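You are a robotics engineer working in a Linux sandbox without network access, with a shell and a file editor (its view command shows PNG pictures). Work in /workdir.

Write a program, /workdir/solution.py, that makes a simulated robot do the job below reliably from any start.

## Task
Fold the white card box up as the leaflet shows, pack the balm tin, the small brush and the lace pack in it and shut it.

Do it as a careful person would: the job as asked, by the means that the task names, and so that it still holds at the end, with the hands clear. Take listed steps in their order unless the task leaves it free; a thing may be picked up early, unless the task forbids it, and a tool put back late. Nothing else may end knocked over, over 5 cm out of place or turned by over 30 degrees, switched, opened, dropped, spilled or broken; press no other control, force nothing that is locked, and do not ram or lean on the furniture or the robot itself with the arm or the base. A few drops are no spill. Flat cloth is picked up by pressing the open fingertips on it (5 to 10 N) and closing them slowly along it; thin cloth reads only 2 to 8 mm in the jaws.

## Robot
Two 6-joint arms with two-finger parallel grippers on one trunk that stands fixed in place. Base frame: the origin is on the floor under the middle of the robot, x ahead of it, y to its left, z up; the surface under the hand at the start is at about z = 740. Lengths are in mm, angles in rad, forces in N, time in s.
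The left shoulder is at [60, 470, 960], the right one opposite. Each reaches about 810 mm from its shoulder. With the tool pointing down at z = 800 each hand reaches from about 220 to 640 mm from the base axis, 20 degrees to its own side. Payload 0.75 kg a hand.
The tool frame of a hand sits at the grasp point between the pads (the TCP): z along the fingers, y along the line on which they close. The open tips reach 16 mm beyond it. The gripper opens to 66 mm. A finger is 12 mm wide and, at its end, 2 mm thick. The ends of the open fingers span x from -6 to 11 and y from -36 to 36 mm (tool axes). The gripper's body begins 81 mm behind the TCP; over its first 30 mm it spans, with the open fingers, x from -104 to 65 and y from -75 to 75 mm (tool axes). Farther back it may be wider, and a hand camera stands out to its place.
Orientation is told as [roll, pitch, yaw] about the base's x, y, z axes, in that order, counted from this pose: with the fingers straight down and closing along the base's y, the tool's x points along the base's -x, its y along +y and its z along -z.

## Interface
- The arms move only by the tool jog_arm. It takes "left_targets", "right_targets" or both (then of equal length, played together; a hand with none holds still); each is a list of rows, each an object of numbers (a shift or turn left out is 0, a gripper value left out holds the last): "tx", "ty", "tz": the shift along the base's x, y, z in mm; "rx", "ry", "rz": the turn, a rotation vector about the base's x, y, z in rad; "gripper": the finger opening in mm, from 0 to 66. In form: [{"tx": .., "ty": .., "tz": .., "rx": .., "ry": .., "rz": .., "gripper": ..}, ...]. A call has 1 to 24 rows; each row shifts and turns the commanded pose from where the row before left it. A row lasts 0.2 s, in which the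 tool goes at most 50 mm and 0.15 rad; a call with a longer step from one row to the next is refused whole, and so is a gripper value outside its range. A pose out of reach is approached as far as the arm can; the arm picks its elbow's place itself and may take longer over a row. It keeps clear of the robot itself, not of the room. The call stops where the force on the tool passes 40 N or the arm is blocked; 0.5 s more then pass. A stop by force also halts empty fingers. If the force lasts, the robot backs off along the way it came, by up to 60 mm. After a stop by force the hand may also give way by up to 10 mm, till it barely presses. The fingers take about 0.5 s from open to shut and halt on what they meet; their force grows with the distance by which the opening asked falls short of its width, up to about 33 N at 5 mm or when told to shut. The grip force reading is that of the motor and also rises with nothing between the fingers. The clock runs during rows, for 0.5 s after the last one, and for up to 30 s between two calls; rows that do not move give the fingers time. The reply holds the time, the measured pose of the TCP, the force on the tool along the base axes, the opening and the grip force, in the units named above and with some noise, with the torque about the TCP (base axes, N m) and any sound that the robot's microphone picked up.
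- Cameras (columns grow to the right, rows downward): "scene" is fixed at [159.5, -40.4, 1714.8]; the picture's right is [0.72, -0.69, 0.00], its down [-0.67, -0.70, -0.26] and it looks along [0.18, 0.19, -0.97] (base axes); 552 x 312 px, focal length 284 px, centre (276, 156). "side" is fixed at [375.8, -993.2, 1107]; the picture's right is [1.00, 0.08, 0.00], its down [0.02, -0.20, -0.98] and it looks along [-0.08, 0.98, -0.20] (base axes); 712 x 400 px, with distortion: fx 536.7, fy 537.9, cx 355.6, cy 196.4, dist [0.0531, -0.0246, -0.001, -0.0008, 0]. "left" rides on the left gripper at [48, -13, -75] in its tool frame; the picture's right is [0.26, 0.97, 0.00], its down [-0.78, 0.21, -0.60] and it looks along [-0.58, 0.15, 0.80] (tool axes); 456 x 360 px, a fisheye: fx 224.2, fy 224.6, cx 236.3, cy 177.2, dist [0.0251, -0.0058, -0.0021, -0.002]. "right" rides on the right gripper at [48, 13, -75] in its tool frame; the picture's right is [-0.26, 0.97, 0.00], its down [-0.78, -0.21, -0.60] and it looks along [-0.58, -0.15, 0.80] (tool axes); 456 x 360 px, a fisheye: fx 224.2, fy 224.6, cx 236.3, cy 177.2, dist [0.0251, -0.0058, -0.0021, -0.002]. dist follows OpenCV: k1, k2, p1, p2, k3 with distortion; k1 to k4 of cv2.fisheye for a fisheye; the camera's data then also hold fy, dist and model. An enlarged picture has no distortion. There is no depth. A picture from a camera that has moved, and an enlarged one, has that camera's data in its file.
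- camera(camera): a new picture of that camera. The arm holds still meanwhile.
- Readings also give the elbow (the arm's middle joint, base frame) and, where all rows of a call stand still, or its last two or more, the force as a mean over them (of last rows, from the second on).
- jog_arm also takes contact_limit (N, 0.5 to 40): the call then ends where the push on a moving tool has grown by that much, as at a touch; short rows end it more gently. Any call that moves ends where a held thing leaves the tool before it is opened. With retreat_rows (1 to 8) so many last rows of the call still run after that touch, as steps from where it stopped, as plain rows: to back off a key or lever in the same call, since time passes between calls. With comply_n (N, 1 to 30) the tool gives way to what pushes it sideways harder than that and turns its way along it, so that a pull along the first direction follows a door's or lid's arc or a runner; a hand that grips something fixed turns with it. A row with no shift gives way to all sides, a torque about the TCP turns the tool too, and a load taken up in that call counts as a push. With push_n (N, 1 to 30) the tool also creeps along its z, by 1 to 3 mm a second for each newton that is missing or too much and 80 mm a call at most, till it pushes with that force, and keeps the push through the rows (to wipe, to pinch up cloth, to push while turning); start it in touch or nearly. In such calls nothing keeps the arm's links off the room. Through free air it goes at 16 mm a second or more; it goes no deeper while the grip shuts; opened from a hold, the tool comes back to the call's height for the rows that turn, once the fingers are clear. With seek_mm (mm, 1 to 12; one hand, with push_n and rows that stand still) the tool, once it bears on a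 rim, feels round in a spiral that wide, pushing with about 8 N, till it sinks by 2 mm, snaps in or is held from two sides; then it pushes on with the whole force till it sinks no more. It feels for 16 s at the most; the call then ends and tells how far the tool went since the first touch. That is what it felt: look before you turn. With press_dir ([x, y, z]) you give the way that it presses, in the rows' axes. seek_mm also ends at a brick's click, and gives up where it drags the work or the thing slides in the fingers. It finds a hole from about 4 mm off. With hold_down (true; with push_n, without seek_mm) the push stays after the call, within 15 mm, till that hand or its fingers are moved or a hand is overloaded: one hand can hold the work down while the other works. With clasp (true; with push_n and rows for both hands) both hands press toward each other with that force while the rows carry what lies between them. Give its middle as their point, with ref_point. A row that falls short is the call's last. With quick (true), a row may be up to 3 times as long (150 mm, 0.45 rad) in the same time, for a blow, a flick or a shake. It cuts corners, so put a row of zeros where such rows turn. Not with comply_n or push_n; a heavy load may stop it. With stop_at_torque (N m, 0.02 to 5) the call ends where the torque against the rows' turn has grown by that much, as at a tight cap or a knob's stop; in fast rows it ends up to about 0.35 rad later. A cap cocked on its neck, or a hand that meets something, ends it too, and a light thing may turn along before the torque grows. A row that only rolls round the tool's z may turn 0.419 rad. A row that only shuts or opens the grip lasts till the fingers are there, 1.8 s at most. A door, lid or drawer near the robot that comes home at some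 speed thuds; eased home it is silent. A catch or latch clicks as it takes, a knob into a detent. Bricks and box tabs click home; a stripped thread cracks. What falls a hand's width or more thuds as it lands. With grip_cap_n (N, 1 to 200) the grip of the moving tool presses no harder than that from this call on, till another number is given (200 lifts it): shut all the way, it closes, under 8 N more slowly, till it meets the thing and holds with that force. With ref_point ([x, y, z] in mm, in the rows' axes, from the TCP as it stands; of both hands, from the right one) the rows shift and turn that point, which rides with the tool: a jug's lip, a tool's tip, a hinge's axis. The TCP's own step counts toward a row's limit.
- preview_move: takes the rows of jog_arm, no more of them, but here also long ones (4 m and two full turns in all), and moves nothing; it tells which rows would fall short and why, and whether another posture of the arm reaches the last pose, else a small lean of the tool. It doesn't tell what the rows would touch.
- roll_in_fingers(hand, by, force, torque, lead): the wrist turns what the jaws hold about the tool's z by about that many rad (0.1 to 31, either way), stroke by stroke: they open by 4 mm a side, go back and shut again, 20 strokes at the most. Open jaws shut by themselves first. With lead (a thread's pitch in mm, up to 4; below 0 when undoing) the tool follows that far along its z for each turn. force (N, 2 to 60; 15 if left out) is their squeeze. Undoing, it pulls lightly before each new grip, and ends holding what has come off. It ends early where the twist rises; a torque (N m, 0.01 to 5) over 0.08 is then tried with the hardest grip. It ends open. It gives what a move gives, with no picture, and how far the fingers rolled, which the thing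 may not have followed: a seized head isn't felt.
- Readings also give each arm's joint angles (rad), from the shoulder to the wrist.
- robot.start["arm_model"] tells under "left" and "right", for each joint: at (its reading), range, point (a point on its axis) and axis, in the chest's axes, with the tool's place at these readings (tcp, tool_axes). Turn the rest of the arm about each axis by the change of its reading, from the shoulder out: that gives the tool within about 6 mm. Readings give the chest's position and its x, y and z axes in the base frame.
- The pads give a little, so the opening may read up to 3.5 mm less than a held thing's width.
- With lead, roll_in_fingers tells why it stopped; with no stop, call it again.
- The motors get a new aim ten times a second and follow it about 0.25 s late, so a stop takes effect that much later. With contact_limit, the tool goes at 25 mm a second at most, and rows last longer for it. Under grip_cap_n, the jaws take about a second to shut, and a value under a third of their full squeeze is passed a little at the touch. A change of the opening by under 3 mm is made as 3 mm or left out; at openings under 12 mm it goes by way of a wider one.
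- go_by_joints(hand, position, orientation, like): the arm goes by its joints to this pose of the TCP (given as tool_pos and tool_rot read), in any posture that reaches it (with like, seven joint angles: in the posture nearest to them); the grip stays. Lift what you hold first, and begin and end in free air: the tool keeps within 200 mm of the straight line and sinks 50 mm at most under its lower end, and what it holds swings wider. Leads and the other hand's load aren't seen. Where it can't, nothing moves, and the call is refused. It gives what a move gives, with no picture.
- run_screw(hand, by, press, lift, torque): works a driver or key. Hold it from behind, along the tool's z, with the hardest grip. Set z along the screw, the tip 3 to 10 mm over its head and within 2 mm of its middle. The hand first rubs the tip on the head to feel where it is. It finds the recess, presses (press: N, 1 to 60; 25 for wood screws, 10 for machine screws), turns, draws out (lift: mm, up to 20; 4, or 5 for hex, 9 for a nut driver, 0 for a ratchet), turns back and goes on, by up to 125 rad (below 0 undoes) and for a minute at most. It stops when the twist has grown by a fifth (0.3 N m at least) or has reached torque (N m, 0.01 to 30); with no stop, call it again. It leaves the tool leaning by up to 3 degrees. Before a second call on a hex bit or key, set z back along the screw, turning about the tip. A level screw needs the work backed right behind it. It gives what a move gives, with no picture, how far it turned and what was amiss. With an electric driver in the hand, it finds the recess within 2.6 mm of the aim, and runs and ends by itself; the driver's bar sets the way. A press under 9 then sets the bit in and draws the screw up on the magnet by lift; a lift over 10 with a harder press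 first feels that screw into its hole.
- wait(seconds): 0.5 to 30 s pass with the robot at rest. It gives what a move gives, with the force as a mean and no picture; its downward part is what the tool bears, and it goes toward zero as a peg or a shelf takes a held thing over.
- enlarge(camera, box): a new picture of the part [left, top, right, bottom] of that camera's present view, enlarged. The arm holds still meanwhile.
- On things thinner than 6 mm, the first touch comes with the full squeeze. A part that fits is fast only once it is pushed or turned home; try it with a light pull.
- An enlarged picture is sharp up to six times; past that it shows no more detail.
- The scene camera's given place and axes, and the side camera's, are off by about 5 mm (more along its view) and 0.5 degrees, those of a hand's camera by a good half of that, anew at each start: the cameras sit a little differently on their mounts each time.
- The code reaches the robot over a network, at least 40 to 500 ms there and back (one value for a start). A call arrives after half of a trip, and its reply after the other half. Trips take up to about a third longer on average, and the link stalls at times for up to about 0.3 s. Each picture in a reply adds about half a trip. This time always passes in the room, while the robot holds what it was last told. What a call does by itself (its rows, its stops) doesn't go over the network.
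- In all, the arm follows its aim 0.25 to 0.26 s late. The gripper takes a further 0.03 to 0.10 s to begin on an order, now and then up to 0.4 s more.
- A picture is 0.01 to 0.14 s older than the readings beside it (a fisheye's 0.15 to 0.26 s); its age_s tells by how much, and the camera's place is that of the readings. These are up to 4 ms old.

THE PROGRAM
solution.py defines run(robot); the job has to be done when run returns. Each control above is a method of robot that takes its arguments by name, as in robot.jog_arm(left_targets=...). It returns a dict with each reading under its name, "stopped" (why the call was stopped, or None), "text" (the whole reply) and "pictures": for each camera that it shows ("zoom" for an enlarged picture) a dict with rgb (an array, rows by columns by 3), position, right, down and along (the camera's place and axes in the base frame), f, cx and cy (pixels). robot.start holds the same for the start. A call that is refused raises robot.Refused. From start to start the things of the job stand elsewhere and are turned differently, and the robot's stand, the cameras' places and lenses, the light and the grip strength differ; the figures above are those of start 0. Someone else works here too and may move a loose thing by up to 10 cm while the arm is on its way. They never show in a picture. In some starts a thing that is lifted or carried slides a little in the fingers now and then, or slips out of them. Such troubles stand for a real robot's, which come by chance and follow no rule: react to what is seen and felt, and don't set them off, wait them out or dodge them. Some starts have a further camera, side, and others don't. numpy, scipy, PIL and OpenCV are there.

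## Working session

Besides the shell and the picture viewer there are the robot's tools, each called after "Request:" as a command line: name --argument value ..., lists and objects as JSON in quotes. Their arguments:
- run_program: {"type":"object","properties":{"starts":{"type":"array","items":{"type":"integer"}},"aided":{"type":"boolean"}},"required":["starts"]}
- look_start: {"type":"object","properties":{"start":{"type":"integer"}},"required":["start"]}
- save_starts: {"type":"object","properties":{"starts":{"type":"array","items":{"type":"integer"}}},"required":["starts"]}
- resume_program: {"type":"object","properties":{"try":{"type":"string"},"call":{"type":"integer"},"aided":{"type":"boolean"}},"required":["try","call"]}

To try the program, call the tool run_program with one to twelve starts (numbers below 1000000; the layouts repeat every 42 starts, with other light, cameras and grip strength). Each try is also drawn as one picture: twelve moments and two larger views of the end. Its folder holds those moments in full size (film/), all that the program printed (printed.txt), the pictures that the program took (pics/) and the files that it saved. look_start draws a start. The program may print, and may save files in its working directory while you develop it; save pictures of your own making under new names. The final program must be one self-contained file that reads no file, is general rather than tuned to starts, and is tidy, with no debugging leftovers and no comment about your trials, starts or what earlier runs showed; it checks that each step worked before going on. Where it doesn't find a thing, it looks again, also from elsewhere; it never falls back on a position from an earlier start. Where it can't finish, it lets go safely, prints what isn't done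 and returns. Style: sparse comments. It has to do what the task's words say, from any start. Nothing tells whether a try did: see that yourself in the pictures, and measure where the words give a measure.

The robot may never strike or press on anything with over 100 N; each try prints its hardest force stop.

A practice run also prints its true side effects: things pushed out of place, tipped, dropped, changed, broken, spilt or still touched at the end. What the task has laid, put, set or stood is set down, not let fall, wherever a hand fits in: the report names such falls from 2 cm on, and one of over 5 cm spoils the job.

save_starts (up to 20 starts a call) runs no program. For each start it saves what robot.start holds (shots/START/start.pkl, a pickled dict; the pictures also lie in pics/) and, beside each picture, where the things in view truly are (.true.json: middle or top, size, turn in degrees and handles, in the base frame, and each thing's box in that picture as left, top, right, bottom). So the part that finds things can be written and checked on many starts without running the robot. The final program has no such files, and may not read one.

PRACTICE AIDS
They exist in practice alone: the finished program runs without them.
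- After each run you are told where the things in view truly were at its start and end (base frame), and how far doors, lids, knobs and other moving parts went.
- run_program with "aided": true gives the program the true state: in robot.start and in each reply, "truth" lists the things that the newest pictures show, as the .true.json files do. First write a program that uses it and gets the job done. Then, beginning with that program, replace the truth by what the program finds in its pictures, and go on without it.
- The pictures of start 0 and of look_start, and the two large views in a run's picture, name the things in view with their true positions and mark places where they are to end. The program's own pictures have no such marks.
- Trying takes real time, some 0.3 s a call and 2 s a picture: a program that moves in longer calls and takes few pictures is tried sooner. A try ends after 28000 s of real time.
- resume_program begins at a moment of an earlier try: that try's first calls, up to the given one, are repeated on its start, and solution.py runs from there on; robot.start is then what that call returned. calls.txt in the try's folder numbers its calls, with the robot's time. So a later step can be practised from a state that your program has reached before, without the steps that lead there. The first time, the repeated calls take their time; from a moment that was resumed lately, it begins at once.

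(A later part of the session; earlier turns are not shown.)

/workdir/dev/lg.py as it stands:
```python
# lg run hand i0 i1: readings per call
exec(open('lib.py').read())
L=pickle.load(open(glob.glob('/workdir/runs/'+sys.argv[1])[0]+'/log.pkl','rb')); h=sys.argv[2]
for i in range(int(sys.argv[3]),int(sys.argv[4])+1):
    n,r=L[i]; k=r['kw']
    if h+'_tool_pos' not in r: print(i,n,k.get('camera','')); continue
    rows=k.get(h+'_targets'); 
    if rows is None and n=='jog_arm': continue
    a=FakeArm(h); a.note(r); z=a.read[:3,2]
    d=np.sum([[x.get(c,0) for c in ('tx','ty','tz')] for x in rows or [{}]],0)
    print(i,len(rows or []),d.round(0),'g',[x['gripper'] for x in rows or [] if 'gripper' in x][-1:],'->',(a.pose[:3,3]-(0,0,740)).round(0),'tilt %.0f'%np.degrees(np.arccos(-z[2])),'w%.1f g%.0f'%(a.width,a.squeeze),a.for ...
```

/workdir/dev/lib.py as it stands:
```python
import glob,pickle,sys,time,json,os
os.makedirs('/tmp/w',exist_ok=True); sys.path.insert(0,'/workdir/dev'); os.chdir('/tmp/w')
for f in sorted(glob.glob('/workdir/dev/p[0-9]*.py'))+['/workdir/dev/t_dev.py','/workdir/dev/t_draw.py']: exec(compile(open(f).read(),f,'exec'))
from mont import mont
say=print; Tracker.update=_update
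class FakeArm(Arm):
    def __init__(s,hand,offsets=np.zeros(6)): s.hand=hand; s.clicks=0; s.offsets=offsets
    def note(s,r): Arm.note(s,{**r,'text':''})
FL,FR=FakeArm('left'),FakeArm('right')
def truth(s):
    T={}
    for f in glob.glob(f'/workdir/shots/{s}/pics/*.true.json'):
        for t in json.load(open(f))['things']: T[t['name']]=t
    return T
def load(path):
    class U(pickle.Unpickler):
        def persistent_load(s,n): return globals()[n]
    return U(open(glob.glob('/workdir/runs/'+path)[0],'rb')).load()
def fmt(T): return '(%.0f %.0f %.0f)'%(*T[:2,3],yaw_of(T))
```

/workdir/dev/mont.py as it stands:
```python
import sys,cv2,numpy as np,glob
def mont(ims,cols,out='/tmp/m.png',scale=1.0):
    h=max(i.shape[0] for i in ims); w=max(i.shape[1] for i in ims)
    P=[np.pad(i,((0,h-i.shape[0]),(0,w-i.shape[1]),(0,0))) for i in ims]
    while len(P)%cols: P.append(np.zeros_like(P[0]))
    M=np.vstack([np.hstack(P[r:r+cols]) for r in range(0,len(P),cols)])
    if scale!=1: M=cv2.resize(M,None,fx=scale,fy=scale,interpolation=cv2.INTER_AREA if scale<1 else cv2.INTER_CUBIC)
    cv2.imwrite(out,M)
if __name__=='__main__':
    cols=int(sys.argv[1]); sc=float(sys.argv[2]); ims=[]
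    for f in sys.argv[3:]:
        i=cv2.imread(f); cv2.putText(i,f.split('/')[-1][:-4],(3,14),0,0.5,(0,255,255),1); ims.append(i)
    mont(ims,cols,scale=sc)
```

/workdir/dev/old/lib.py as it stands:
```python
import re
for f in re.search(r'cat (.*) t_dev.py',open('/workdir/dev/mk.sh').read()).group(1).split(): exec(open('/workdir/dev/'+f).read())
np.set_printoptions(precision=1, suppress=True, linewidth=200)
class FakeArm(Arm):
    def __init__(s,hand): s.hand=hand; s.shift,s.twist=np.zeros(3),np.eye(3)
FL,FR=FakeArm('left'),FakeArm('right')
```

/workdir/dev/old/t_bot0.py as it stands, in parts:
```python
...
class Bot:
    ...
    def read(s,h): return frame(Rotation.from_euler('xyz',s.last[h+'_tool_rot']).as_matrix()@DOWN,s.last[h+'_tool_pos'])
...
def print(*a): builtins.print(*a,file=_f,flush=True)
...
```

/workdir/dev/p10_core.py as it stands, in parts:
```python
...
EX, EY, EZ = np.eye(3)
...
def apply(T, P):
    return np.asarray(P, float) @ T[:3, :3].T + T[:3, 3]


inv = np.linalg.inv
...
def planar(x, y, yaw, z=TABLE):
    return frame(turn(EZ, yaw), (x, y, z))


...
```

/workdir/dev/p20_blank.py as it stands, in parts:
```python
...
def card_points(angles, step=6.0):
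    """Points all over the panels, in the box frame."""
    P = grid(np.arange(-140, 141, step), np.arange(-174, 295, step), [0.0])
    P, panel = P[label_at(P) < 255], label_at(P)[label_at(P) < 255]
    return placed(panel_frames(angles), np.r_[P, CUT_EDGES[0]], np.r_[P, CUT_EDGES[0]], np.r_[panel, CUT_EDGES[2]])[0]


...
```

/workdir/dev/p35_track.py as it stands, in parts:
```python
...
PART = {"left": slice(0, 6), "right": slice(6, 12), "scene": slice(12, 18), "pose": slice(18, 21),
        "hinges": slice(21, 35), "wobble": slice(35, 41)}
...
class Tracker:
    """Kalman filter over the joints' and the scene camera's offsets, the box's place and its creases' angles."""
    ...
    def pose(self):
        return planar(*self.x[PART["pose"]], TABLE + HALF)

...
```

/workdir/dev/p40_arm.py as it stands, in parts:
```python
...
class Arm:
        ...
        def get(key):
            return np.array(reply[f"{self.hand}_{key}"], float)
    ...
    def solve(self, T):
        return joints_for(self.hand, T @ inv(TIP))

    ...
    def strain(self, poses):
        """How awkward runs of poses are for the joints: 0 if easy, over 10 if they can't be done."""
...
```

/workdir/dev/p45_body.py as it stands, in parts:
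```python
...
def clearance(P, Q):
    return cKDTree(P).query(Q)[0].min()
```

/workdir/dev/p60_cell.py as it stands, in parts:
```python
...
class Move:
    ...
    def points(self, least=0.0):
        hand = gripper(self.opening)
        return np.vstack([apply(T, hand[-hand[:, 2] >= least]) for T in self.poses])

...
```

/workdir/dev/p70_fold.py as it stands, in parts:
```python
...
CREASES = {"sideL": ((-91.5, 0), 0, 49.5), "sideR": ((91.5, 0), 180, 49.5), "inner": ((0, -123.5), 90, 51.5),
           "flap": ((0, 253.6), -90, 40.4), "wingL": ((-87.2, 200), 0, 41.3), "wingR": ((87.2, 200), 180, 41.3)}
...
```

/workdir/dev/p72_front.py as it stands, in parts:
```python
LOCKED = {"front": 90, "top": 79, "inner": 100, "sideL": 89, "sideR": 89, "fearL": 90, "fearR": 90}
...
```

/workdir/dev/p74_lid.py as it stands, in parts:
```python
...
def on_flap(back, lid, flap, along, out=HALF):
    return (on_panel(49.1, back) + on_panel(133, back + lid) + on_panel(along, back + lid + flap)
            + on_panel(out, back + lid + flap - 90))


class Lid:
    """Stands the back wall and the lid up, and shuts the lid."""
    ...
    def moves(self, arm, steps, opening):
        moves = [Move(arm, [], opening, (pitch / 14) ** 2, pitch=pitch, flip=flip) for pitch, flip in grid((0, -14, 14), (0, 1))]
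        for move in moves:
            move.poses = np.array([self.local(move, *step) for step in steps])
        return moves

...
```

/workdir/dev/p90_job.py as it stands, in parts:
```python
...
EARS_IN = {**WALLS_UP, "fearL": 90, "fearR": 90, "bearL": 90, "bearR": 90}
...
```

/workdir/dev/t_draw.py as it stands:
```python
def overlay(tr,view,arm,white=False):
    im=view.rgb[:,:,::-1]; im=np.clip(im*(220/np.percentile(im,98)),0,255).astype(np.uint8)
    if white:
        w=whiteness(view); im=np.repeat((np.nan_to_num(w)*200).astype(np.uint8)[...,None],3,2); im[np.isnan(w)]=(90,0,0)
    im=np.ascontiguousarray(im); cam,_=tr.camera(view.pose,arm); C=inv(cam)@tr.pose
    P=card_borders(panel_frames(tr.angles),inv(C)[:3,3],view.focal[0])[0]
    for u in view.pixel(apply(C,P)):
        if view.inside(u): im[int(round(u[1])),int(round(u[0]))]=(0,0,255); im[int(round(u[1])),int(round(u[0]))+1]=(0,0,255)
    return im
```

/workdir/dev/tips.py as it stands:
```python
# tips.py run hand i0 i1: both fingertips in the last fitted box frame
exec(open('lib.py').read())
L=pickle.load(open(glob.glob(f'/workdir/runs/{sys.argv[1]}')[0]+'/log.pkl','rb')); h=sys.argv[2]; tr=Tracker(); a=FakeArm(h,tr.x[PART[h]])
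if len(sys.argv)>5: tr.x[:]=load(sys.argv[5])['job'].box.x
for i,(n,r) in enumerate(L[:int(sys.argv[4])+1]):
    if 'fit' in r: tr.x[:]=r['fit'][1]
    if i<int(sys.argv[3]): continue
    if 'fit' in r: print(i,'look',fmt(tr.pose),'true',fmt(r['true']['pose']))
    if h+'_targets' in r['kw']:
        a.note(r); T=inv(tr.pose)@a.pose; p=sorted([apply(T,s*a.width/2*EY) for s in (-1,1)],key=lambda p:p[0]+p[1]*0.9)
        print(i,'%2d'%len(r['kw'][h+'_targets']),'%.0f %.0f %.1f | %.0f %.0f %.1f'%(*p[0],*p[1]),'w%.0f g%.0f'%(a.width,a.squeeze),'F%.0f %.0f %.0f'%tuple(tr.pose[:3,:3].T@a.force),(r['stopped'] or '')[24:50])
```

```bash
cd /workdir; for s in 0 1 3 5 6 8 9 16 20 28 35; do echo "== $s"; grep -E "^(side|wing|inner)" runs/056_start$s/out.txt | cut -c1-140; done; cd dev; python3 tips.py 056_start7 left 960 980; python3 lg.py 056_start7 left 968 980
```

```text
== 0
sideR #180 0 14 24 34 58 58 73 72 78 80 #392 f1 p0.0 (370 224 -23) (367 202 -1)
sideL #406 0 18 28 35 55 76 81 #538 f1 p0.0 (380 195 0) (449 184 4)
wingL #553 -0 3 17 37 76 96 #636 f0 p0.0 (394 198 0) (414 193 -1)
wingR #649 -0 17 25 39 67 80 90 #788 f1 p-0.5 (394 193 -1) (355 183 9)
inner #881 0 12/16 21 26 36/32 42/38 52/48 #1039 f0 p0.0 (364 148 -19) (382 189 -20)
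== 1
sideL #175 0 1 1 13 25 35 23/33 70 82 #329 f1 p0.0 (423 275 -14) (421 233 -15)
sideR #333 -0 4 20 31 41 63 75 78 80 #552 f1 p-0.5 (420 233 -15) (360 271 -26)
wingL #555 -0 3 11 29 72 93 #671 f0 p0.0 (361 272 -26) (413 256 -29)
wingR #685 -0 15 17 9 14 21 37 36 63 79 93 #923 f0 p0.0 (408 257 18) (357 343 -22)
inner #1026 0 11/14 20 26 29/32 43 56 #1171 f0 p0.0 (332 286 -8) (331 340 -8)
== 3
sideR #181 0 18 28 35 40 66 74 73 78 79 80 #448 f1 p0.0 (381 109 9) (347 136 -1)
sideL #463 0 19 31/28 40 38 75 83 #605 f1 p0.0 (396 210 9) (419 203 12)
wingL #609 0 12 12 31 64 87 107/97 #730 f0 p0.0 (419 204 12) (419 207 6)
wingR #744 -0 14/17 17/20 26 42/39 68 94 #882 f1 p-0.5 (395 210 9) (360 194 20)
inner #961 0 15 22 33 40 57 #1084 f0 p0.0 (364 151 -18) (372 184 -18)
== 5
sideL #115 0 11 23 33 64 51 78 78 82 #317 f1 p0.0 (385 271 -22) (434 218 -1)
sideR #321 1 17 27 32 38 62 73 78 79 81 #577 f1 p0.0 (434 218 -1) (388 228 -9)
wingL #580 -1 16 34 82 97 #661 f0 p0.0 (388 229 -9) (421 219 -11)
wingR #675 -1 15/20 23/28 37 60 72 92 #819 f1 p-0.5 (425 224 -0) (396 212 9)
inner #917 3/-0 13 22/19 28 35 42 60 #1069 f0 p0.0 (411 164 -27) (427 210 -27)
== 6
sideL #137 -0 17 28 35 67 80 79 81 #300 f1 p0.0 (458 328 28) (499 395 18)
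sideR #304 0 18 28/25 34 39 64 75 80 81 #521 f1 p-0.5 (498 395 18) (441 399 9)
wingL #534 -0 12/9 27 39 79 95 #661 f0 p0.5 (424 390 -18) (474 384 -25)
wingR #675 -0 18 28 33 40 61 78 89 #859 f0 p0.0 (406 375 -27) (377 363 -12)
inner #972 0 15 22 29 38 55 #1083 f0 p0.0 (351 304 -11) (348 351 -10)
== 8
sideL #180 -0 18 28 35 66 80 82 #313 f1 p0.0 (410 217 16) (442 212 17)
sideR #329 -1 1 1 1 1 1 4 3 23 33 61 73 77 78 80 #662 f1 p-0.5 (392 210 9) (328 172 -16)
wingL #665 -0 9/5 23 31/28 67 67 96 #775 f0 p0.0 (328 171 -16) (350 149 -9)
wingR #777 -0 17/20 14/17 23 25 29 37 67 92 #968 f1 p-0.5 (351 149 -9) (303 140 3)
inner #1093 0 -3/0 11/15 25 34/30 38/35 52/48 #1238 f0 p0.0 (331 149 -10) (336 210 -10)
== 9
sideL #195 0 1 2 4 4 22 31 42 42 71 81 #405 f1 p0.0 (473 233 15) (459 295 15)
sideR #409 0 18 26 32 37 42 61 75 79 81 #647 f1 p0.0 (458 296 15) (384 302 5)
wingL #650 -0 11 26 69 106/97 #738 f0 p0.0 (384 303 5) (414 302 4)
wingR #740 0 17 25 37 45/43 72 94 #891 f1 p-0.5 (415 302 4) (383 288 14)
inner #991 0 13 20 28 37 49 #1126 f0 p0.0 (405 222 14) (388 265 14)
== 16
sideL #218 -0 1 16 11/16 30 64 78 81 #373 f1 p0.0 (511 260 -0) (477 222 -4)
sideR #389 -1 1 22/18 31/28 37 57 58 60 73 79 78 82 #665 f1 p-0.5 (439 257 9) (325 256 -1)
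wingL #678 -0 10 29 40 82 94 #793 f0 p0.5 (380 285 -36) (418 272 -39)
wingR #808 -0 18 26 31 35 56 74 91 #979 f0 p0.5 (375 300 -36) (336 293 -18)
inner #1124 0 12 16 24 32 37 50 #1265 f0 p0.0 (318 226 1) (311 280 3)
== 20
sideR #196 -0 -1 9/0 2 17 27/24 21/24 32 38 71 70 76 77 81 82 #558 f1 p0.0 (395 125 25) (346 184 -2)
sideL #571 1 8 21 31 67 77 79 80 #721 f1 p0.0 (380 199 0) (424 243 9)
wingL #725 0 19/13 35/32 73 92 #810 f0 p0.0 (424 246 9) (455 239 6)
wingR #823 -11/1 15/18 20 33/39 72 91 #940 f1 p-0.5 (440 257 10) (418 247 16)
inner #1034 6/-0 21/15 27/20 30/26 41/31 25/17 36/25 33/30 40/38 61/58 #1275 f0 p0.0 (424 242 -0) (428 303 -1)
== 28
sideL #120 0 6 7 6 18 31 30 66 81 #290 f1 p0.0 (455 224 -35) (476 192 -36)
sideR #307 0 18 28/26 37 62 76 80 81 #504 f0 p0.5 (420 210 -46) (404 240 -50)
wingL #521 -0 3/0 4 17 33 33 59 83 96 #687 f0 p0.0 (380 33 -18) (399 67 -20)
wingR #690 -0 13 20 30 42 62 78 93 #888 f1 p0.0 (399 67 -20) (370 51 -4)
inner #992 2 14 23 28 34 39 57 #1164 f0 p0.0 (424 138 -36) (452 181 -37)
== 35
sideR #192 7/0 3 22 33 34 64 55/51 74 80 80 #433 f1 p0.0 (368 342 -20) (348 172 -8)
sideL #448 1 15 22/25 30 69 80 80 80 #612 f1 p0.0 (380 181 0) (391 176 1)
wingL #616 -1 15/11 31/27 65 66 104/95 #722 f0 p0.0 (391 176 1) (383 178 1)
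wingR #724 -1 1/3 21/25 40 69 91 #834 f1 p-0.5 (384 178 1) (358 167 10)
inner #910 2 16 26 33 46/43 58 #1053 f0 p0.0 (364 148 -19) (373 178 -19)
960  5 -133 197 28.8 | -67 197 28.7 w66 g0 F1 2 2 
961  1 -132 201 3.5 | -66 201 6.1 w66 g0 F2 1 3 
962  1 -131 199 2.1 | -66 199 5.2 w66 g0 F2 2 1 
963  1 -133 200 1.9 | -67 200 4.9 w66 g0 F2 4 -0 
964  1 -134 198 1.4 | -68 198 4.3 w66 g0 F3 4 -2 
965  1 -134 199 0.5 | -68 199 3.7 w66 g0 F3 3 1 
966  1 -133 200 -1.5 | -68 200 2.0 w66 g0 F1 0 3 
967  1 -133 200 -2.6 | -67 201 0.9 w66 g0 F-2 -3 15 
968  1 -133 200 -2.7 | -67 201 0.8 w66 g1 F-4 -3 18 
969  1 -133 200 -2.8 | -67 201 0.7 w66 g0 F-3 -4 20 
970  1 -133 200 -2.8 | -67 201 0.7 w66 g1 F-4 -7 23 
971  1 -129 201 -2.3 | -76 202 0.4 w53 g6 F0 -1 5 and): the force on the too
972  7 -113 201 35.8 | -71 202 1.7 w54 g0 F-6 -4 6 
973  5 -132 202 25.9 | -70 203 1.4 w66 g0 F6 4 -2 
974  4 -133 200 63.6 | -67 200 63.5 w66 g0 F5 5 -2 
975  3 -68 259 102.7 | -1 260 103.5 w66 g0 F-5 -5 -0 
976 look (379 333 -37) true (381 332 -36)
977  4 -141 241 104.2 | -75 237 105.3 w66 g0 F22 -2 -1 
978  2 -142 239 104.5 | -76 235 105.6 w66 g0 F0 -0 0 and): the arm was blocked 
979  2 -143 239 104.2 | -77 235 105.3 w66 g0 F23 -3 -5 
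980  2 -142 239 104.5 | -76 235 105.7 w66 g0 F1 -0 0 and): the arm was blocked 
968 1 [ 0.  0. -1.] g [] -> [416. 554.   1.] tilt 3 w66.1 g1 [-5. -0. 18.] 
969 1 [ 0.  0. -1.] g [] -> [416. 554.   1.] tilt 3 w66.1 g0 [-5. -2. 20.] 
970 1 [ 0.  0. -1.] g [] -> [416. 554.   1.] tilt 3 w66.1 g1 [-7. -3. 23.] 
971 1 [0 0 0] g [0.0] -> [415. 556.   1.] tilt 3 w52.8 g6 [-0. -1.  5.] d): the force on the tool passed i
972 7 [ 19. -13.  14.] g [] -> [425. 551.  21.] tilt 39 w53.5 g0 [-7. -0.  6.] 
973 5 [-12.   9.   2.] g [66.0] -> [417. 557.  16.] tilt 22 w66.1 g0 [ 8. -0. -2.] 
974 4 [-6.  1. 53.] g [] -> [416. 554.  66.] tilt 0 w66.1 g0 [ 7.  1. -2.] 
975 3 [90.  9. 37.] g [66.0] -> [504. 564. 105.] tilt 1 w66.1 g0 [-7. -1. -0.] 
976 camera left
977 4 [-87.  68.   5.] g [66.0] -> [436. 592. 107.] tilt 1 w66.1 g0 [ 16. -14.  -1.] 
978 2 [-19.  40.   4.] g [66.0] -> [434. 590. 107.] tilt 1 w66.1 g0 [ 0. -0.  0.] d): the arm was blocked (hand on s
979 2 [-17.  41.   3.] g [66.0] -> [434. 591. 107.] tilt 1 w66.1 g0 [ 16. -16.  -5.] 
980 2 [-17.  40.   4.] g [66.0] -> [434. 590. 107.] tilt 1 w66.1 g0 [ 1. -1.  0.] d): the arm was blocked (hand on s
```

```bash
cd /workdir/dev; python3 - <<'E'
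import pickle
L=pickle.load(open('/workdir/runs/056_start7/log.pkl','rb'))
print(L[978][1]['stopped']); print(L[971][1]['stopped'])
E
python3 tips.py 056_start7 left 402 500 | cut -c1-100; cat ../runs/056_start7/out.txt | grep -c .
```

```text
stopped in row 2 (left hand): the arm was blocked (hand on something outside); the commanded pose is now the measured one
stopped in row 1 (left hand): the force on the tool passed its limit at 40 N (the readings are from after the stop); the commanded pose is now the measured one
402  5 5 59 113.6 | 71 59 114.2 w66 g0 F-8 4 -0 
403  1 6 59 104.1 | 72 59 104.2 w66 g0 F-1 1 3 
404 look (452 282 8) true (457 283 9)
405  5 82 -3 24.6 | 147 -3 24.5 w66 g0 F1 -0 2 
406  1 76 -0 3.3 | 142 -1 0.3 w66 g0 F-12 5 5 
407  1 78 1 5.1 | 144 1 1.8 w66 g0 F-10 6 2 
408  1 79 1 6.0 | 145 1 2.8 w66 g0 F-8 5 1 
409  1 80 0 7.1 | 145 0 3.9 w66 g0 F-8 3 2 
410  1 80 0 6.9 | 145 0 3.7 w66 g0 F-5 3 3 
411  1 80 0 3.5 | 146 0 0.3 w66 g0 F-5 3 3 
412  1 80 0 0.6 | 146 0 -2.6 w66 g0 F-5 2 5 
413  1 81 -0 0.3 | 146 0 -2.7 w65 g0 F-10 5 10 
414  1 81 -0 0.1 | 146 0 -2.9 w65 g0 F-6 2 12 
415  1 81 -0 -0.0 | 146 0 -3.0 w65 g0 F-13 6 15 
416  1 81 -0 -0.1 | 146 0 -3.1 w65 g0 F-14 7 16 
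417  1 81 -0 -0.2 | 146 0 -3.0 w65 g0 F-8 3 18 
418  1 81 -1 -0.2 | 147 0 -3.0 w66 g0 F-7 4 19 
419  1 82 -1 -0.1 | 147 0 -2.8 w66 g0 F-6 3 19 
420  1 82 -1 -0.1 | 148 -0 -2.8 w66 g1 F-9 6 19 
421  1 82 -1 -0.0 | 148 -0 -2.8 w66 g0 F-11 6 20 
422  1 82 -1 -0.1 | 148 -0 -2.8 w66 g0 F-15 7 22 
423  1 101 -2 0.7 | 142 -2 -0.1 w40 g15 F-3 1 16 
424  7 106 -0 1.8 | 106 -0 1.8 w0 g0 F3 -1 1 
425 14 92 -0 0.7 | 156 -1 18.0 w66 g0 F-7 5 12 
426  3 74 0 54.2 | 140 1 53.3 w66 g0 F-11 5 1 
427  6 4 58 105.4 | 70 58 104.1 w66 g0 F8 -5 -2 
428  1 2 59 100.2 | 69 59 99.7 w66 g0 F9 -5 -1 
429 look (443 283 7) true (447 283 7)
430  5 82 -0 34.3 | 148 0 36.1 w66 g0 F1 -1 3 
431  1 77 1 1.5 | 143 1 -1.8 w66 g0 F-10 5 1 
432  1 78 1 3.6 | 144 1 -0.4 w66 g0 F-8 3 -0 
433  1 79 2 3.9 | 145 2 0.0 w66 g0 F0 -0 -2 
434  1 79 0 2.4 | 145 0 -0.9 w66 g0 F10 -4 -4 
435  1 80 -0 1.9 | 146 -0 -1.0 w66 g0 F10 -4 -3 
436  1 81 -1 1.8 | 147 -1 -0.8 w66 g0 F4 -1 0 
437  1 82 -2 1.3 | 149 -2 -0.9 w66 g0 F0 -0 1 
438  1 84 -2 0.8 | 150 -2 -0.8 w66 g0 F2 -1 3 
439  1 84 -2 0.4 | 150 -2 -1.2 w66 g0 F-2 1 9 
440  1 84 -2 0.3 | 150 -2 -1.3 w66 g0 F-8 4 12 
441  1 84 -2 0.1 | 150 -2 -1.5 w66 g0 F-9 5 13 
442  1 84 -2 0.1 | 151 -2 -1.5 w66 g0 F-10 5 17 
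443  1 85 -3 0.1 | 151 -3 -1.5 w66 g0 F-10 5 16 
444  1 85 -3 0.1 | 151 -3 -1.5 w66 g0 F-9 5 17 
445  1 85 -3 -0.1 | 151 -3 -1.6 w66 g1 F-11 5 20 
446  1 85 -2 -0.1 | 151 -3 -1.6 w66 g0 F-6 2 21 
447  1 85 -3 -0.1 | 151 -3 -1.6 w66 g0 F-5 4 20 
448  1 85 -3 -0.1 | 151 -3 -1.5 w66 g0 F-9 5 21 
449  1 85 -3 -0.1 | 151 -3 -1.5 w66 g0 F-10 6 22 
450  1 123 -7 0.2 | 123 -7 0.2 w0 g4 F-4 1 16 
451  7 116 -5 0.9 | 116 -5 0.9 w0 g0 F4 -2 10 
452 14 110 -5 0.6 | 172 -5 19.6 w66 g0 F-7 3 12 
453  3 71 2 49.5 | 138 3 47.6 w66 g0 F-7 4 0 
454  6 6 59 107.6 | 72 59 106.6 w66 g0 F9 -3 -1 
455  1 3 61 99.7 | 69 61 99.7 w66 g0 F9 -3 -1 
456 look (438 283 7) true (442 283 7)
457  5 80 1 35.5 | 146 1 37.1 w66 g0 F2 -1 2 
458  1 76 1 2.8 | 142 1 -0.5 w66 g0 F-9 4 2 
459  1 79 -0 5.2 | 145 -0 1.9 w66 g0 F-9 4 1 
460  1 79 0 5.6 | 145 0 2.1 w66 g0 F-7 2 0 
461  1 79 -0 5.7 | 145 -0 2.2 w66 g0 F0 -0 1 
462  1 80 0 5.5 | 146 -0 2.2 w66 g0 F-8 4 2 
463  1 80 -0 2.9 | 146 -0 -0.4 w66 g0 F-9 4 3 
464  1 81 -0 0.6 | 146 -1 -2.5 w66 g0 F-9 5 7 
465  1 82 -1 0.0 | 148 -1 -2.8 w66 g0 F-15 7 14 
466  1 82 -2 0.0 | 148 -1 -2.8 w66 g0 F-8 3 12 
467  1 83 -1 -0.0 | 149 -1 -2.7 w66 g0 F-9 4 15 
468  1 83 -2 -0.0 | 149 -1 -2.7 w66 g0 F-10 5 16 
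469  1 83 -2 -0.0 | 149 -1 -2.7 w66 g0 F-10 6 17 
470  1 83 -2 -0.0 | 149 -2 -2.7 w66 g0 F-11 5 17 
471  1 83 -2 -0.2 | 149 -2 -2.8 w66 g0 F-8 4 19 
472  1 83 -2 -0.2 | 150 -2 -2.8 w66 g0 F-10 6 21 
473  1 84 -2 -0.2 | 150 -2 -2.8 w66 g0 F-11 5 21 
474  1 105 -4 0.6 | 143 -4 0.1 w38 g18 F1 1 17 
475  7 109 -2 1.9 | 109 -2 1.9 w0 g0 F2 -1 2 
476 14 95 -2 0.6 | 159 -3 18.0 w66 g0 F-7 4 10 
477  3 74 2 55.0 | 140 2 54.0 w66 g0 F-9 5 0 
478  6 5 58 103.9 | 71 58 102.7 w66 g0 F9 -3 -1 
479  1 4 59 101.0 | 70 59 100.8 w66 g0 F8 -4 -1 
480 look (430 284 5) true (434 284 6)
481  5 85 2 34.4 | 151 3 35.8 w66 g0 F2 -1 3 
482  1 75 2 3.6 | 140 2 0.4 w66 g0 F-9 6 2 
483  1 79 0 6.2 | 145 0 3.2 w66 g0 F-10 5 1 
484  1 79 1 2.9 | 144 1 -0.5 w66 g0 F-9 5 3 
485  1 78 -0 1.0 | 144 0 -2.5 w66 g0 F-8 4 6 
486  1 79 -0 0.7 | 144 -0 -2.7 w65 g0 F-11 5 10 
487  1 79 -1 0.3 | 144 -0 -2.8 w65 g0 F-10 5 13 
488  1 80 -1 0.3 | 144 -0 -2.8 w65 g0 F-15 7 16 
489  1 80 -1 0.2 | 144 -0 -3.0 w64 g0 F-10 5 16 
490  1 80 -2 0.1 | 145 -1 -2.9 w64 g0 F-10 5 17 
491  1 80 -2 0.0 | 145 -1 -3.0 w64 g0 F-12 6 18 
492  1 80 -2 -0.1 | 145 -1 -3.1 w64 g0 F-14 7 20 
493  1 81 -2 -0.1 | 145 -1 -3.1 w64 g0 F-15 7 22 
494  1 92 -2 0.5 | 140 -2 -1.3 w47 g1 F-4 1 -0 and): the force on the too
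495  7 84 -1 1.7 | 122 -0 34.2 w50 g0 F5 -3 -0 
496  5 81 -0 7.7 | 143 -0 30.6 w66 g0 F-6 4 1 
497  3 80 -2 63.7 | 146 -1 63.6 w66 g0 F-9 4 0 
498  6 7 57 104.4 | 73 57 103.0 w66 g0 F9 -3 -2 
499  1 1 60 100.4 | 67 60 100.5 w66 g0 F8 -3 -2 
500 look (420 287 5) true (424 287 5)
28
```

```bash
cd /workdir/dev; cat > d17.py <<'E'
exec(open('lib.py').read())
import re
for run in sorted(glob.glob('/workdir/runs/056_*')):
    txt=open(run+'/out.txt').read(); M=[(a,int(b)) for a,b in re.findall(r'MARK (\w+) (\d+)',txt)]
    L=pickle.load(open(run+'/log.pkl','rb')); tr=Tracker(); a=FakeArm('left',tr.x[PART['left']]); out={}
    for i,(n,r) in enumerate(L):
        if 'fit' in r: tr.x[:]=r['fit'][1]
        k=r['kw']
        if k.get('grip_cap_n')==20 and k.get('left_targets')==[{'gripper':0.0}]:
            name=[m for m,c in M if c>i]; name=name[0] if name else 'wingL'
            if name not in CREASES: continue
            K=tr.pose@planar(*CREASES[name][0],CREASES[name][1],0)
            def tips(r):
                a.note(r); T=inv(K)@a.pose; return sorted([apply(T,s*a.width/2*EY) for s in (-1,1)],key=lambda p:-p[0])
            p=tips(L[i-1][1]); q=tips(r); w,g=a.width,a.squeeze
            nxt=next((x for _,x in L[i:] if 'fit' in x),None)
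            out.setdefault(name,[]).append('[%.0f dz%.1f w%.0f g%.0f%s>%.0f]'%(p[0][0],p[0][2]-p[1][2],w,g,'!' if r['stopped'] else '',nxt['true']['ang'][name]))
    print(run[-7:])
    for n,v in out.items(): print('  ',n,''.join(v))
E
python3 d17.py
```

```text
_start0
   sideR [10 dz3.1 w43 g18>15]
   sideL [12 dz2.9 w47 g18>18]
   wingL [20 dz3.4 w58 g6!>1][20 dz3.3 w57 g18>15]
   wingR [19 dz3.3 w36 g19>18]
   flap [21 dz3.2 w53 g18>11]
   inner [8 dz2.7 w43 g18>16]
_start1
   sideL [11 dz2.6 w60 g5!>1][13 dz3.3 w53 g16>1][12 dz3.5 w50 g15>15]
   sideR [9 dz2.3 w42 g18>4][6 dz1.4 w44 g18>20]
   wingL [20 dz3.3 w49 g10!>1][20 dz3.0 w52 g18>11]
   wingR [18 dz3.0 w38 g19>17]
   flap [20 dz3.0 w37 g17>18]
   inner [9 dz2.9 w44 g18>14]
start16
   sideL [12 dz2.9 w47 g5!>1][12 dz3.4 w49 g16>16]
   sideR [10 dz3.2 w40 g16>0][11 dz2.7 w40 g18>18]
   wingL [21 dz3.3 w51 g19>10]
   wingR [18 dz3.1 w36 g17>19]
   flap [20 dz2.8 w37 g17>18]
   inner [7 dz2.9 w43 g17>14]
start20
   sideR [10 dz2.8 w42 g18>0][11 dz2.8 w41 g17>16]
   sideL [12 dz2.8 w57 g18>8][11 dz2.9 w46 g18>22]
   wingL [20 dz3.1 w55 g18>13]
   wingR [19 dz3.4 w36 g17>18]
   flap [21 dz2.9 w52 g16>10]
   inner [9 dz2.7 w44 g18>15]
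start28
   sideL [11 dz2.7 w54 g19>5][17 dz3.9 w54 g2!>6][12 dz2.6 w46 g18>17]
   sideR [10 dz2.4 w46 g19>16]
   wingL [21 dz3.3 w56 g0!>0][18 dz2.8 w52 g18>1][19 dz3.2 w45 g17>16]
   wingR [16 dz1.7 w33 g18>14]
   flap [22 dz3.5 w44 g17>17]
   inner [9 dz2.9 w44 g18>14]
_start3
   sideR [9 dz2.6 w44 g16>18]
   sideL [13 dz3.6 w46 g18>18]
   wingL [18 dz2.7 w55 g17>11]
   wingR [19 dz3.2 w36 g18>17]
   flap [21 dz3.1 w35 g17>5][22 dz3.5 w53 g18>16]
   inner [6 dz2.8 w43 g19>16]
start35
   sideR [10 dz2.8 w46 g9!>3][12 dz3.1 w46 g19>23]
   sideL [13 dz2.9 w52 g18>16]
   wingL [19 dz2.9 w57 g19>11]
   wingR [19 dz3.1 w38 g8!>3][19 dz3.1 w38 g19>25]
   flap [20 dz3.0 w54 g18>13]
   inner [9 dz3.1 w43 g18>16]
_start5
   sideL [12 dz2.9 w58 g17>10]
   sideR [10 dz3.4 w43 g16>16]
   wingL [21 dz3.2 w58 g17>16]
   wingR [18 dz3.0 w38 g18>20]
   flap [21 dz2.9 w55 g16>13]
   inner [10 dz2.8 w52 g17>13]
_start6
   sideL [11 dz2.8 w44 g19>17]
   sideR [9 dz2.3 w42 g18>16]
   wingL [20 dz3.5 w49 g18>9]
   wingR [18 dz3.1 w37 g19>19]
   flap [17 dz2.1 w37 g18>17]
   inner [9 dz3.0 w43 g18>16]
_start7
   sideL [14 dz3.0 w54 g19>2][12 dz3.0 w55 g18>5][12 dz3.0 w54 g18>20]
   sideR [10 dz2.7 w40 g15>0][6 dz1.4 w0 g4>0][8 dz2.6 w38 g18>0][11 dz3.0 w47 g1!>1][10 dz2.2 w39 g18>0][9 dz3.0 w36 g18>0][11 dz2.3 w34 g0!>0][8 dz2.2 w38 g19>0][10 dz3.2 w46 g12!>0][9 dz3.0 w46 g19>0][10 dz3.3 w51 g2!>1][11 dz2.9 w46 g19>17]
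   wingL [20 dz3.6 w53 g6!>1]
_start8
   sideL [12 dz3.1 w50 g20>17]
   sideR [10 dz2.9 w38 g20>0][9 dz3.1 w0 g16>-0][10 dz2.9 w52 g0!>0][10 dz2.9 w36 g20>0][8 dz2.9 w39 g20>3][10 dz2.9 w46 g20>23]
   wingL [20 dz3.1 w56 g20>5][20 dz3.1 w46 g20>21]
   wingR [19 dz2.8 w37 g20>20]
   flap [21 dz3.5 w51 g20>5][22 dz3.3 w58 g0!>6][21 dz3.0 w56 g20>21]
   inner [8 dz3.5 w33 g20>0][7 dz2.7 w40 g20>15]
_start9
   sideL [12 dz3.3 w51 g6!>1][12 dz3.6 w47 g5!>1][12 dz3.1 w53 g18>4][13 dz2.7 w47 g19>20]
   sideR [10 dz2.3 w44 g19>18]
   wingL [20 dz3.2 w56 g17>10]
   wingR [17 dz2.5 w37 g19>18]
   flap [22 dz2.7 w52 g18>7][21 dz2.9 w53 g17>17]
   inner [7 dz2.4 w51 g18>14]
```

```bash
cd /workdir/dev; cat p15_kin.py | head -24; cat p35_track.py; cat > d18.py <<'E'
exec(open('lib.py').read())
j=load('056_start20/mark_front.pkl')['job']
for a in j.arms: a.offsets=j.box.x[PART[a.hand]]
lid=Lid(j)
for place in [planar(350,30,0,741.5),planar(330,-50,-20,741.5),planar(350,30,15,741.5)]:
  print(fmt(place))
  for back in (25,10):
    for lean in (30,45,55,65,75):
        ms=lid.moves(j.left,((on_flap(back,5,90+lean-back-5,18,0),lean),),4)
        card=card_points({**EARS_IN,**LOCKED,'back':back,'lid':5,'flap':90+lean-back-5})
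        print('  back',back,'lean',lean,'flap',90+lean-back-5,np.array([j.left.strain(place[None,None]@m.poses)[0] for m in ms]),'clear %.0f'%clearance(card,ms[0].points(40)),'%.0f'%clearance(card,ms[1].points(40)), j.left.solve(place@ms[0].poses[0]))
E
python3 d18.py
```

```text
SHOULDER = {"left": vec(60, 470, 960), "right": vec(60, -470, 960)}
HANDED = {"left": -1.0, "right": 1.0}
JOINT_LOW = vec(-3.05, -1.81, 0.035, -3.05, -1.83, -3.05)
JOINT_HIGH = vec(3.05, 1.22, 3.10, 3.05, 2.19, 3.05)
UPPER_ARM, FOREARM, WRIST = vec(60, 0, 300), 300.0, 199.7
FLANGE = np.array([[0, 0, 1.0], [0, 1, 0], [-1, 0, 0]])
TIP = frame(p=(2.9, 0, 16))


def chain(hand, q):
    """The tool's frame, with each joint's axis and a point on it."""
    s = HANDED[hand]
    R, p, axes, points = np.eye(3), SHOULDER[hand], [], []
    for axis, angle, link in ((s * EZ, q[0], 0 * EX), (EY, q[1], UPPER_ARM), (EY, q[2] - np.pi / 2, FOREARM * EX),
                              (s * EX, q[3], 0 * EX), (EY, q[4], WRIST * EX), (s * EX, q[5], 0 * EX)):
        axes.append(R @ axis)
        points.append(p)
        R = R @ rot(axis * angle)
        p = p + R @ link
    return frame(R @ FLANGE, p), np.array(axes), np.array(points)


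def joints_for(hand, T):
    """Elbow-up joint angles for tool frames; the arm is stretched where one is out of reach."""
def whiteness(view):
    """1 on the card's faces, 0 on wood and cut edges, nan on the robot."""
    warm = (view.colour[..., 0] - view.colour[..., 2]) / (view.grey + 6)
    level = np.percentile(view.grey, 90)
    white = np.percentile(warm[view.grey > 0.6 * level], 8) + 0.04
    shade = view.grey / (cv2.morphologyEx(view.grey, cv2.MORPH_CLOSE, disc(5)) + 1)
    image = (1 - (warm - white) / 0.45).clip(0, 1) * ((shade - 0.35) / 0.55).clip(0, 1)
    dark = (view.grey < 0.36 * level) & ((warm < white + 0.25) | (view.grey < 0.15 * level))
    image[cv2.dilate(cv2.morphologyEx(dark.astype(np.uint8), cv2.MORPH_OPEN, disc(3)), disc(2)) > 0] = np.nan
    return image.astype(np.float32)


class Evidence:
    """For each direction and pixel, how much speaks for an end of the card near by."""

    def __init__(self, view):
        self.view, self.white, self.layers, steps = view, whiteness(view), {}, []
        for angle in np.arange(8) * np.pi / 8:
            n, t = 1.7 * vec(np.cos(angle), np.sin(angle)), 2 * vec(np.sin(angle), -np.cos(angle))
            a, b, c, d = (cv2.warpAffine(self.white, np.c_[np.eye(2), by], (view.w, view.h), borderMode=cv2.BORDER_REPLICATE)
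                          for by in (n + t, n - t, t - n, -t - n))
            steps.append((a + b - c - d) / 2)
        steps = np.array(steps + [-step for step in steps])
        self.known = ~np.isnan(steps) & view.inside(np.stack(np.meshgrid(np.arange(view.w), np.arange(view.h)), -1), 3)
        self.steps = np.nan_to_num(steps).clip(0, 0.6)

    def score(self, uv, n, slack=2):
        if slack not in self.layers:
            self.layers[slack] = self.known * np.array(
                [(cv2.dilate(step, disc(slack)) + cv2.dilate(step, disc(slack // 2))) / 2 - 0.22 for step in self.steps])
        layer = np.round(np.arctan2(n[:, 1], n[:, 0]) * 8 / np.pi).astype(int) % 16
        ij = np.round(uv).astype(int)
        return self.layers[slack][layer, ij[..., 1].clip(0, self.view.h - 1), ij[..., 0].clip(0, self.view.w - 1)].sum(-1)


PART = {"left": slice(0, 6), "right": slice(6, 12), "scene": slice(12, 18), "pose": slice(18, 21),
        "hinges": slice(21, 35), "wobble": slice(35, 41)}
JOINT_DOUBT = np.radians([1.5, 0.7, 0.7, 3.5, 2.5, 3.0])


class Tracker:
    """Kalman filter over the joints' and the scene camera's offsets, the box's place and its creases' angles."""

    def __init__(self):
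        self.x = np.zeros(41)
        self.cov = np.diag(np.r_[JOINT_DOUBT, JOINT_DOUBT, 5, 5, 8, [0.009] * 3, [1] * 3, [0.3] * 14, [1] * 6] ** 2)

    @property
    def pose(self):
        return planar(*self.x[PART["pose"]], TABLE + HALF)

    @property
    def angles(self):
        return dict(zip(HINGES, self.x[PART["hinges"]]))

    def doubt(self, name):
        i = PART["hinges"].start + HINGES.index(name)
        return np.sqrt(self.cov[i, i])

    def reset(self, part, value, spread):
        self.x[part], self.cov[part], self.cov[:, part] = value, 0, 0
        self.cov[part, part] = np.diag(np.square(spread))

    def expect(self, name, angle, spread):
        i = PART["hinges"].start + HINGES.index(name)
        self.reset(slice(i, i + 1), angle, [spread])

    def moved(self, far=10.0, angle=4.0, to=None):
        to = self.pose if to is None else to
        self.reset(PART["pose"], (*to[:2, 3], yaw_of(to)), (far, far, angle))

    def shaken(self, names, spread):
        for name in names:
            self.expect(name, self.angles[name], np.hypot(self.doubt(name), spread))

    def camera(self, given, arm):
        """The camera's true frame, and how it shifts and turns with each entry of the state."""
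        moves = np.zeros((6, len(self.x)))
        if arm is None:
            offset = self.x[PART["scene"]]
            T = frame(rot(offset[3:]) @ given[:3, :3], given[:3, 3] + offset[:3])
            centres = [("scene", T[:3, 3])]
        else:
            T, centres = arm.true(given @ inv(arm.lens)) @ arm.mount, []
            _, axes, points = chain(arm.hand, arm.joints + arm.offsets)
            moves[:, PART[arm.hand]] = np.vstack([np.cross(points, axes).T, axes.T])
        wobble, pivot = self.x[PART["wobble"]], apply(T, 100 * EZ)
        for part, centre in centres + [("wobble", pivot)]:
            moves[:, PART[part]] = np.block([[np.eye(3), np.cross(centre, np.eye(3)).T], [np.zeros((3, 3)), np.eye(3)]])
        spin = np.radians(1) * np.r_[np.cross(self.pose[:3, 3], EZ), EZ]
        moves[:, PART["pose"]] = -np.c_[np.eye(6)[:, :2], spin]
        return frame(p=wobble[:3]) @ about(rot(wobble[3:]), pivot) @ T, moves

    def search_pose(self, evidence, camera, spread):
        view = evidence.view
        mm = np.linalg.norm(camera[:3, 3] - self.pose[:3, 3]) / view.focal[0]
        firm = np.ones(len(NAMES), bool)
        for name in HINGES:
            firm[carried_by(name)] &= self.doubt(name) < 8
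        reach, start = 2.5 * spread, self.x[PART["pose"]].copy()
        while True:
            step = max(reach[0] / 12, 2.5 * mm)
            C = inv(camera) @ self.pose
            *border, panel = card_borders(panel_frames(self.angles), inv(C)[:3, 3], view.focal[0])
            P, along, off = (v[firm[panel]][::2] for v in border)
            shifts = grid(*[np.arange(-reach[0], reach[0] + 1, step)] * 2, [0])
            best = (-np.inf,)
            for yaw in np.arange(-reach[2], reach[2] + 0.1, step / 3):
                place = self.x[PART["pose"]] + yaw * EZ
                C = inv(camera) @ planar(*place, TABLE + HALF)
                uv = view.pixel(apply(C, P) + (shifts @ camera[:3, :3])[:, None])
                score = evidence.score(uv, view.normals(C, P, along, off)[1], int(np.clip(0.8 * step / mm, 2, 12)))
                score = score - 0.2 * (((place + shifts - start) / spread) ** 2).sum(1)
                best = max(best, (score.max(), *(place + shifts[score.argmax()])))
            self.x[PART["pose"]] = best[1:]
            if step <= 2.5 * mm:
                return
            reach = 1.6 * vec(step, step, step / 3)

    def search_hinges(self, evidence, camera):
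        loose = [name for name in HINGES if self.doubt(name) > 3]
        view, C, start = evidence.view, inv(camera) @ self.pose, self.angles
        for name in loose * (2 if len(loose) > 1 else 1):
            scores, spread = [], self.doubt(name)
            for angle in np.arange(max(-15 if "ear" in name else -1, start[name] - 3 * spread), min(115, start[name] + 3 * spread), 2.5):
                border = card_borders(panel_frames({**self.angles, name: angle}), inv(C)[:3, 3], view.focal[0])
                score = evidence.score(*view.normals(C, *border[:3]))
                scores.append((score - 0.3 * ((angle - start[name]) / spread) ** 2, angle))
            self.x[PART["hinges"].start + HINGES.index(name)] = max(scores, default=(0, start[name]))[1]

    def measure(self, view, white, camera, moves, reach):
        """Distances from the model's borders to the picture's, and how the state changes them."""
        frames, C = panel_frames(self.angles), inv(camera) @ self.pose
        P, along, off, panel = card_borders(frames, inv(C)[:3, 3], view.focal[0])
        uv, n = view.normals(C, P, along, off)
        steps = np.arange(-reach - 2, reach + 2.01, 0.5)
        profile = sum(sample(white, (uv + k * n[:, ::-1] * (1, -1))[:, None] + steps[:, None] * n[:, None])
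                      for k in (-1.5, 0, 1.5)) / 3
        drop, at = profile[:, :-5] - profile[:, 5:], steps[:-5] + 1.25
        open_to_view = view.inside(uv, 4) & ~np.isnan(drop[:, abs(at) < 2]).any(1)
        drop = np.nan_to_num(drop)
        best = (drop.clip(0, 0.6) * np.exp(-0.5 * (at / reach) ** 2) + 0.2 * drop).argmax(1)
        weight = drop.clip(0) ** 3 * (abs(at - at[best][:, None]) < 1.6) + 1e-9
        found = open_to_view & (drop[np.arange(len(P)), best] > 0.2)
        W = apply(self.pose, P)
        g = np.stack([((view.pixel(apply(inv(camera), W + 0.01 * e)) - uv) * n).sum(1) * 100 for e in np.eye(3)], 1)
        A = -np.hstack([g, np.cross(W, g)]) @ moves
        for k, name in enumerate(HINGES):
            F, (_, point, axis, _) = self.pose @ frames[k + 1], PANELS[name]
            swing = np.cross(F[:3, :3] @ vec(*axis, 0), W - apply(F, (*point, 0)))
            A[:, PART["hinges"].start + k] = np.isin(panel, carried_by(name)) * (swing * g).sum(1) * np.radians(1)
        return A[found], (weight @ at / weight.sum(1))[found], panel[found], panel[open_to_view]

    def fit(self, evidence, arm):
        """The state and its covariance fitted to a picture, with each panel's matched and visible border points."""
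        view, before = evidence.view, self.x.copy()
        camera, moves = self.camera(view.pose, arm)
        spread = np.sqrt(np.diag(moves @ self.cov @ moves.T))
        lever = np.c_[np.eye(3), np.cross(np.eye(3), self.pose[:3, 3]).T] @ moves
        far = np.sqrt(np.diag(lever @ self.cov @ lever.T)[:2].max())
        rough = np.degrees(spread[3:5].max()) > 1
        if far > 2.5:
            self.search_pose(evidence, camera, vec(far, far, np.degrees(spread[5])))
        self.search_hinges(evidence, camera)
        trust = inv(self.cov)
        for reach in (24, 16, 10, 7) * int(rough) + (5, 4, 3, 2):
            A, y, found, visible = self.measure(view, evidence.white, *self.camera(view.pose, arm), reach)
            change = np.zeros(len(before))
            for k in range(5):
                scale = max(0.7, reach / (1.5 + k))
                weight = 1 / (2.5 * scale * (1 + ((y - A @ change) / scale) ** 2)) ** 2
                H = A.T @ (A * weight[:, None]) + trust
                change = np.linalg.solve(H, A.T @ (weight * y) - trust @ (self.x - before))
            self.x += change
        fitted, self.x[:] = self.x.copy(), before
        return fitted, inv(H), *(np.bincount(p, minlength=len(NAMES)) for p in (found[abs(y - A @ change) < 1.2], visible))

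    def update(self, view, arm, share=0.6):
        """Takes in a picture, unless the outline doesn't match it. Panels that alone don't match are sought afresh."""
        self.reset(PART["wobble"], 0, vec(0.6, 0.6, 0.6, 0.004, 0.004, 0.004))
        evidence, before = Evidence(view), (self.x.copy(), self.cov.copy())
        best = _, _, matched, visible = self.fit(evidence, arm)
        astray = [n for n in HINGES if n != "top" and matched[INDEX[n]] < 0.45 * visible[INDEX[n]] - 3]
        if 0 < len(astray) < 5:
            for name in astray:
                self.expect(name, self.angles[name], 12 if name[:3] in ("sid", "fro") else 35)
            again = self.fit(evidence, arm)
            if again[2].sum() > matched.sum() + 6 and (again[3] - again[2]).sum() < (visible - matched).sum() - 6:
                best = again
        self.matched, self.visible = best[2:]
        good = self.matched.sum() >= max(35, (share - 0.1 * (self.angles["front"] > 80)) * self.visible.sum())
        good &= max(best[0][PART["hinges"]][HINGES.index(name)] for name in ("back", "front", "sideL", "sideR")) < 102
        self.x[:], self.cov = best[:2] if good else before
        return good

    def decide(self, view, *guesses):
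        """Takes in a scene picture with the set of angles (and their spreads) that fits it best."""
        before, results = (self.x.copy(), self.cov.copy()), []
        for guess in guesses:
            self.x[:], self.cov = before[0], before[1].copy()
            for name, (angle, spread) in guess.items():
                self.expect(name, angle, spread)
            good = self.update(view, None)
            results.append((good, good * (2 * self.matched.sum() - self.visible.sum()), self.x.copy(), self.cov))
        good, _, self.x[:], self.cov = max(results, key=lambda result: result[:2])
        return good


(350 30 0)
  back 25 lean 30 flap 90 [0. 0. 0. 0. 0. 0.] clear 18 18 [ 0.8  0.5  1.7 -0.3  1.4 -2.2]
  back 25 lean 45 flap 105 [0. 0. 0. 0. 0. 0.] clear 18 18 [ 0.9  0.6  1.5 -0.4  1.6 -2.1]
  back 25 lean 55 flap 115 [0.  0.  1.2 1.3 0.  0. ] clear 18 18 [ 0.9  0.8  1.4 -0.5  1.8 -2.1]
  back 25 lean 65 flap 125 [0.8 0.9 7.  7.2 0.  0. ] clear 18 18 [ 1.   0.9  1.3 -0.6  1.9 -2.1]
  back 25 lean 75 flap 135 [ 5.8  6.  17.2 17.6  0.5  0.5] clear 17 17 [ 1.   1.   1.2 -0.7  2.1 -2.1]
  back 10 lean 30 flap 105 [0. 0. 0. 0. 0. 0.] clear 18 18 [ 0.8  0.5  1.8 -0.4  1.2 -2.1]
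  back 10 lean 45 flap 120 [0. 0. 0. 0. 0. 0.] clear 18 18 [ 0.9  0.7  1.6 -0.5  1.5 -2.1]
  back 10 lean 55 flap 130 [0.  0.  0.1 0.2 0.  0. ] clear 18 18 [ 0.9  0.8  1.5 -0.5  1.7 -2. ]
  back 10 lean 65 flap 140 [0.5 0.6 2.5 2.8 0.  0. ] clear 16 16 [ 1.   0.9  1.4 -0.6  1.8 -2. ]
  back 10 lean 75 flap 150 [4.1 4.5 9.6 9.9 1.5 1.7] clear 3 3 [ 1.   1.1  1.3 -0.6  2.  -2. ]
(330 -50 -20)
  back 25 lean 30 flap 90 [0.  0.  0.3 0.3 0.  0. ] clear 18 18 [ 0.9  0.7  1.3 -0.4  1.5 -2.4]
  back 25 lean 45 flap 105 [0.  0.  4.2 4.4 0.  0. ] clear 18 18 [ 1.   0.9  1.1 -0.6  1.7 -2.4]
  back 25 lean 55 flap 115 [ 1.1  1.6 11.7 14.8  0.   0. ] clear 18 18 [ 1.   1.   1.  -0.7  1.8 -2.4]
  back 25 lean 65 flap 125 [ 5.7  6.8 34.2 34.3  0.5  0.8] clear 18 18 [ 1.1  1.1  0.9 -0.8  2.  -2.4]
  back 25 lean 75 flap 135 [14.4 16.6 41.9 41.9  3.7  4.3] clear 17 17 [ 1.1  1.2  0.7 -1.   2.1 -2.5]
  back 10 lean 30 flap 105 [0.  0.  0.1 0.3 0.  0. ] clear 18 18 [ 0.9  0.7  1.4 -0.5  1.3 -2.4]
  back 10 lean 45 flap 120 [0.1 0.2 4.2 5.3 0.  0. ] clear 18 18 [ 1.   0.9  1.2 -0.6  1.6 -2.3]
  back 10 lean 55 flap 130 [ 2.3  2.9 12.5 14.8  0.   0.1] clear 18 18 [ 1.   1.   1.1 -0.7  1.7 -2.3]
  back 10 lean 65 flap 140 [ 8.3  9.5 31.6 44.   1.9  2.3] clear 16 16 [ 1.   1.1  0.9 -0.8  1.9 -2.3]
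  back 10 lean 75 flap 150 [19.  21.3 52.6 52.5  7.   7.9] clear 3 3 [ 1.1  1.3  0.8 -0.9  2.  -2.4]
(350 30 15)
  back 25 lean 30 flap 90 [0. 0. 0. 0. 0. 0.] clear 18 18 [ 0.9  0.4  1.8 -0.2  1.4 -1.9]
  back 25 lean 45 flap 105 [0. 0. 0. 0. 0. 0.] clear 18 18 [ 0.9  0.6  1.6 -0.3  1.7 -1.9]
  back 25 lean 55 flap 115 [0.  0.  1.3 1.3 0.  0. ] clear 18 18 [ 1.   0.7  1.5 -0.3  1.9 -1.9]
  back 25 lean 65 flap 125 [3.5 3.6 7.9 8.  0.6 0.7] clear 18 18 [ 1.   0.9  1.3 -0.3  2.  -1.9]
  back 25 lean 75 flap 135 [12.2 12.4 19.8 19.9  5.4  5.6] clear 17 17 [ 1.   1.   1.2 -0.4  2.2 -1.9]
  back 10 lean 30 flap 105 [0. 0. 0. 0. 0. 0.] clear 18 18 [ 0.9  0.5  1.9 -0.2  1.3 -1.9]
  back 10 lean 45 flap 120 [0. 0. 0. 0. 0. 0.] clear 18 18 [ 0.9  0.7  1.7 -0.3  1.6 -1.8]
  back 10 lean 55 flap 130 [0. 0. 0. 0. 0. 0.] clear 18 18 [ 1.   0.8  1.5 -0.3  1.7 -1.8]
  back 10 lean 65 flap 140 [0.4 0.4 2.3 2.4 0.  0. ] clear 16 16 [ 1.   0.9  1.4 -0.3  1.9 -1.8]
  back 10 lean 75 flap 150 [ 5.4  5.6 10.6 10.7  2.2  2.3] clear 3 3 [ 1.   1.1  1.3 -0.4  2.1 -1.8]
```

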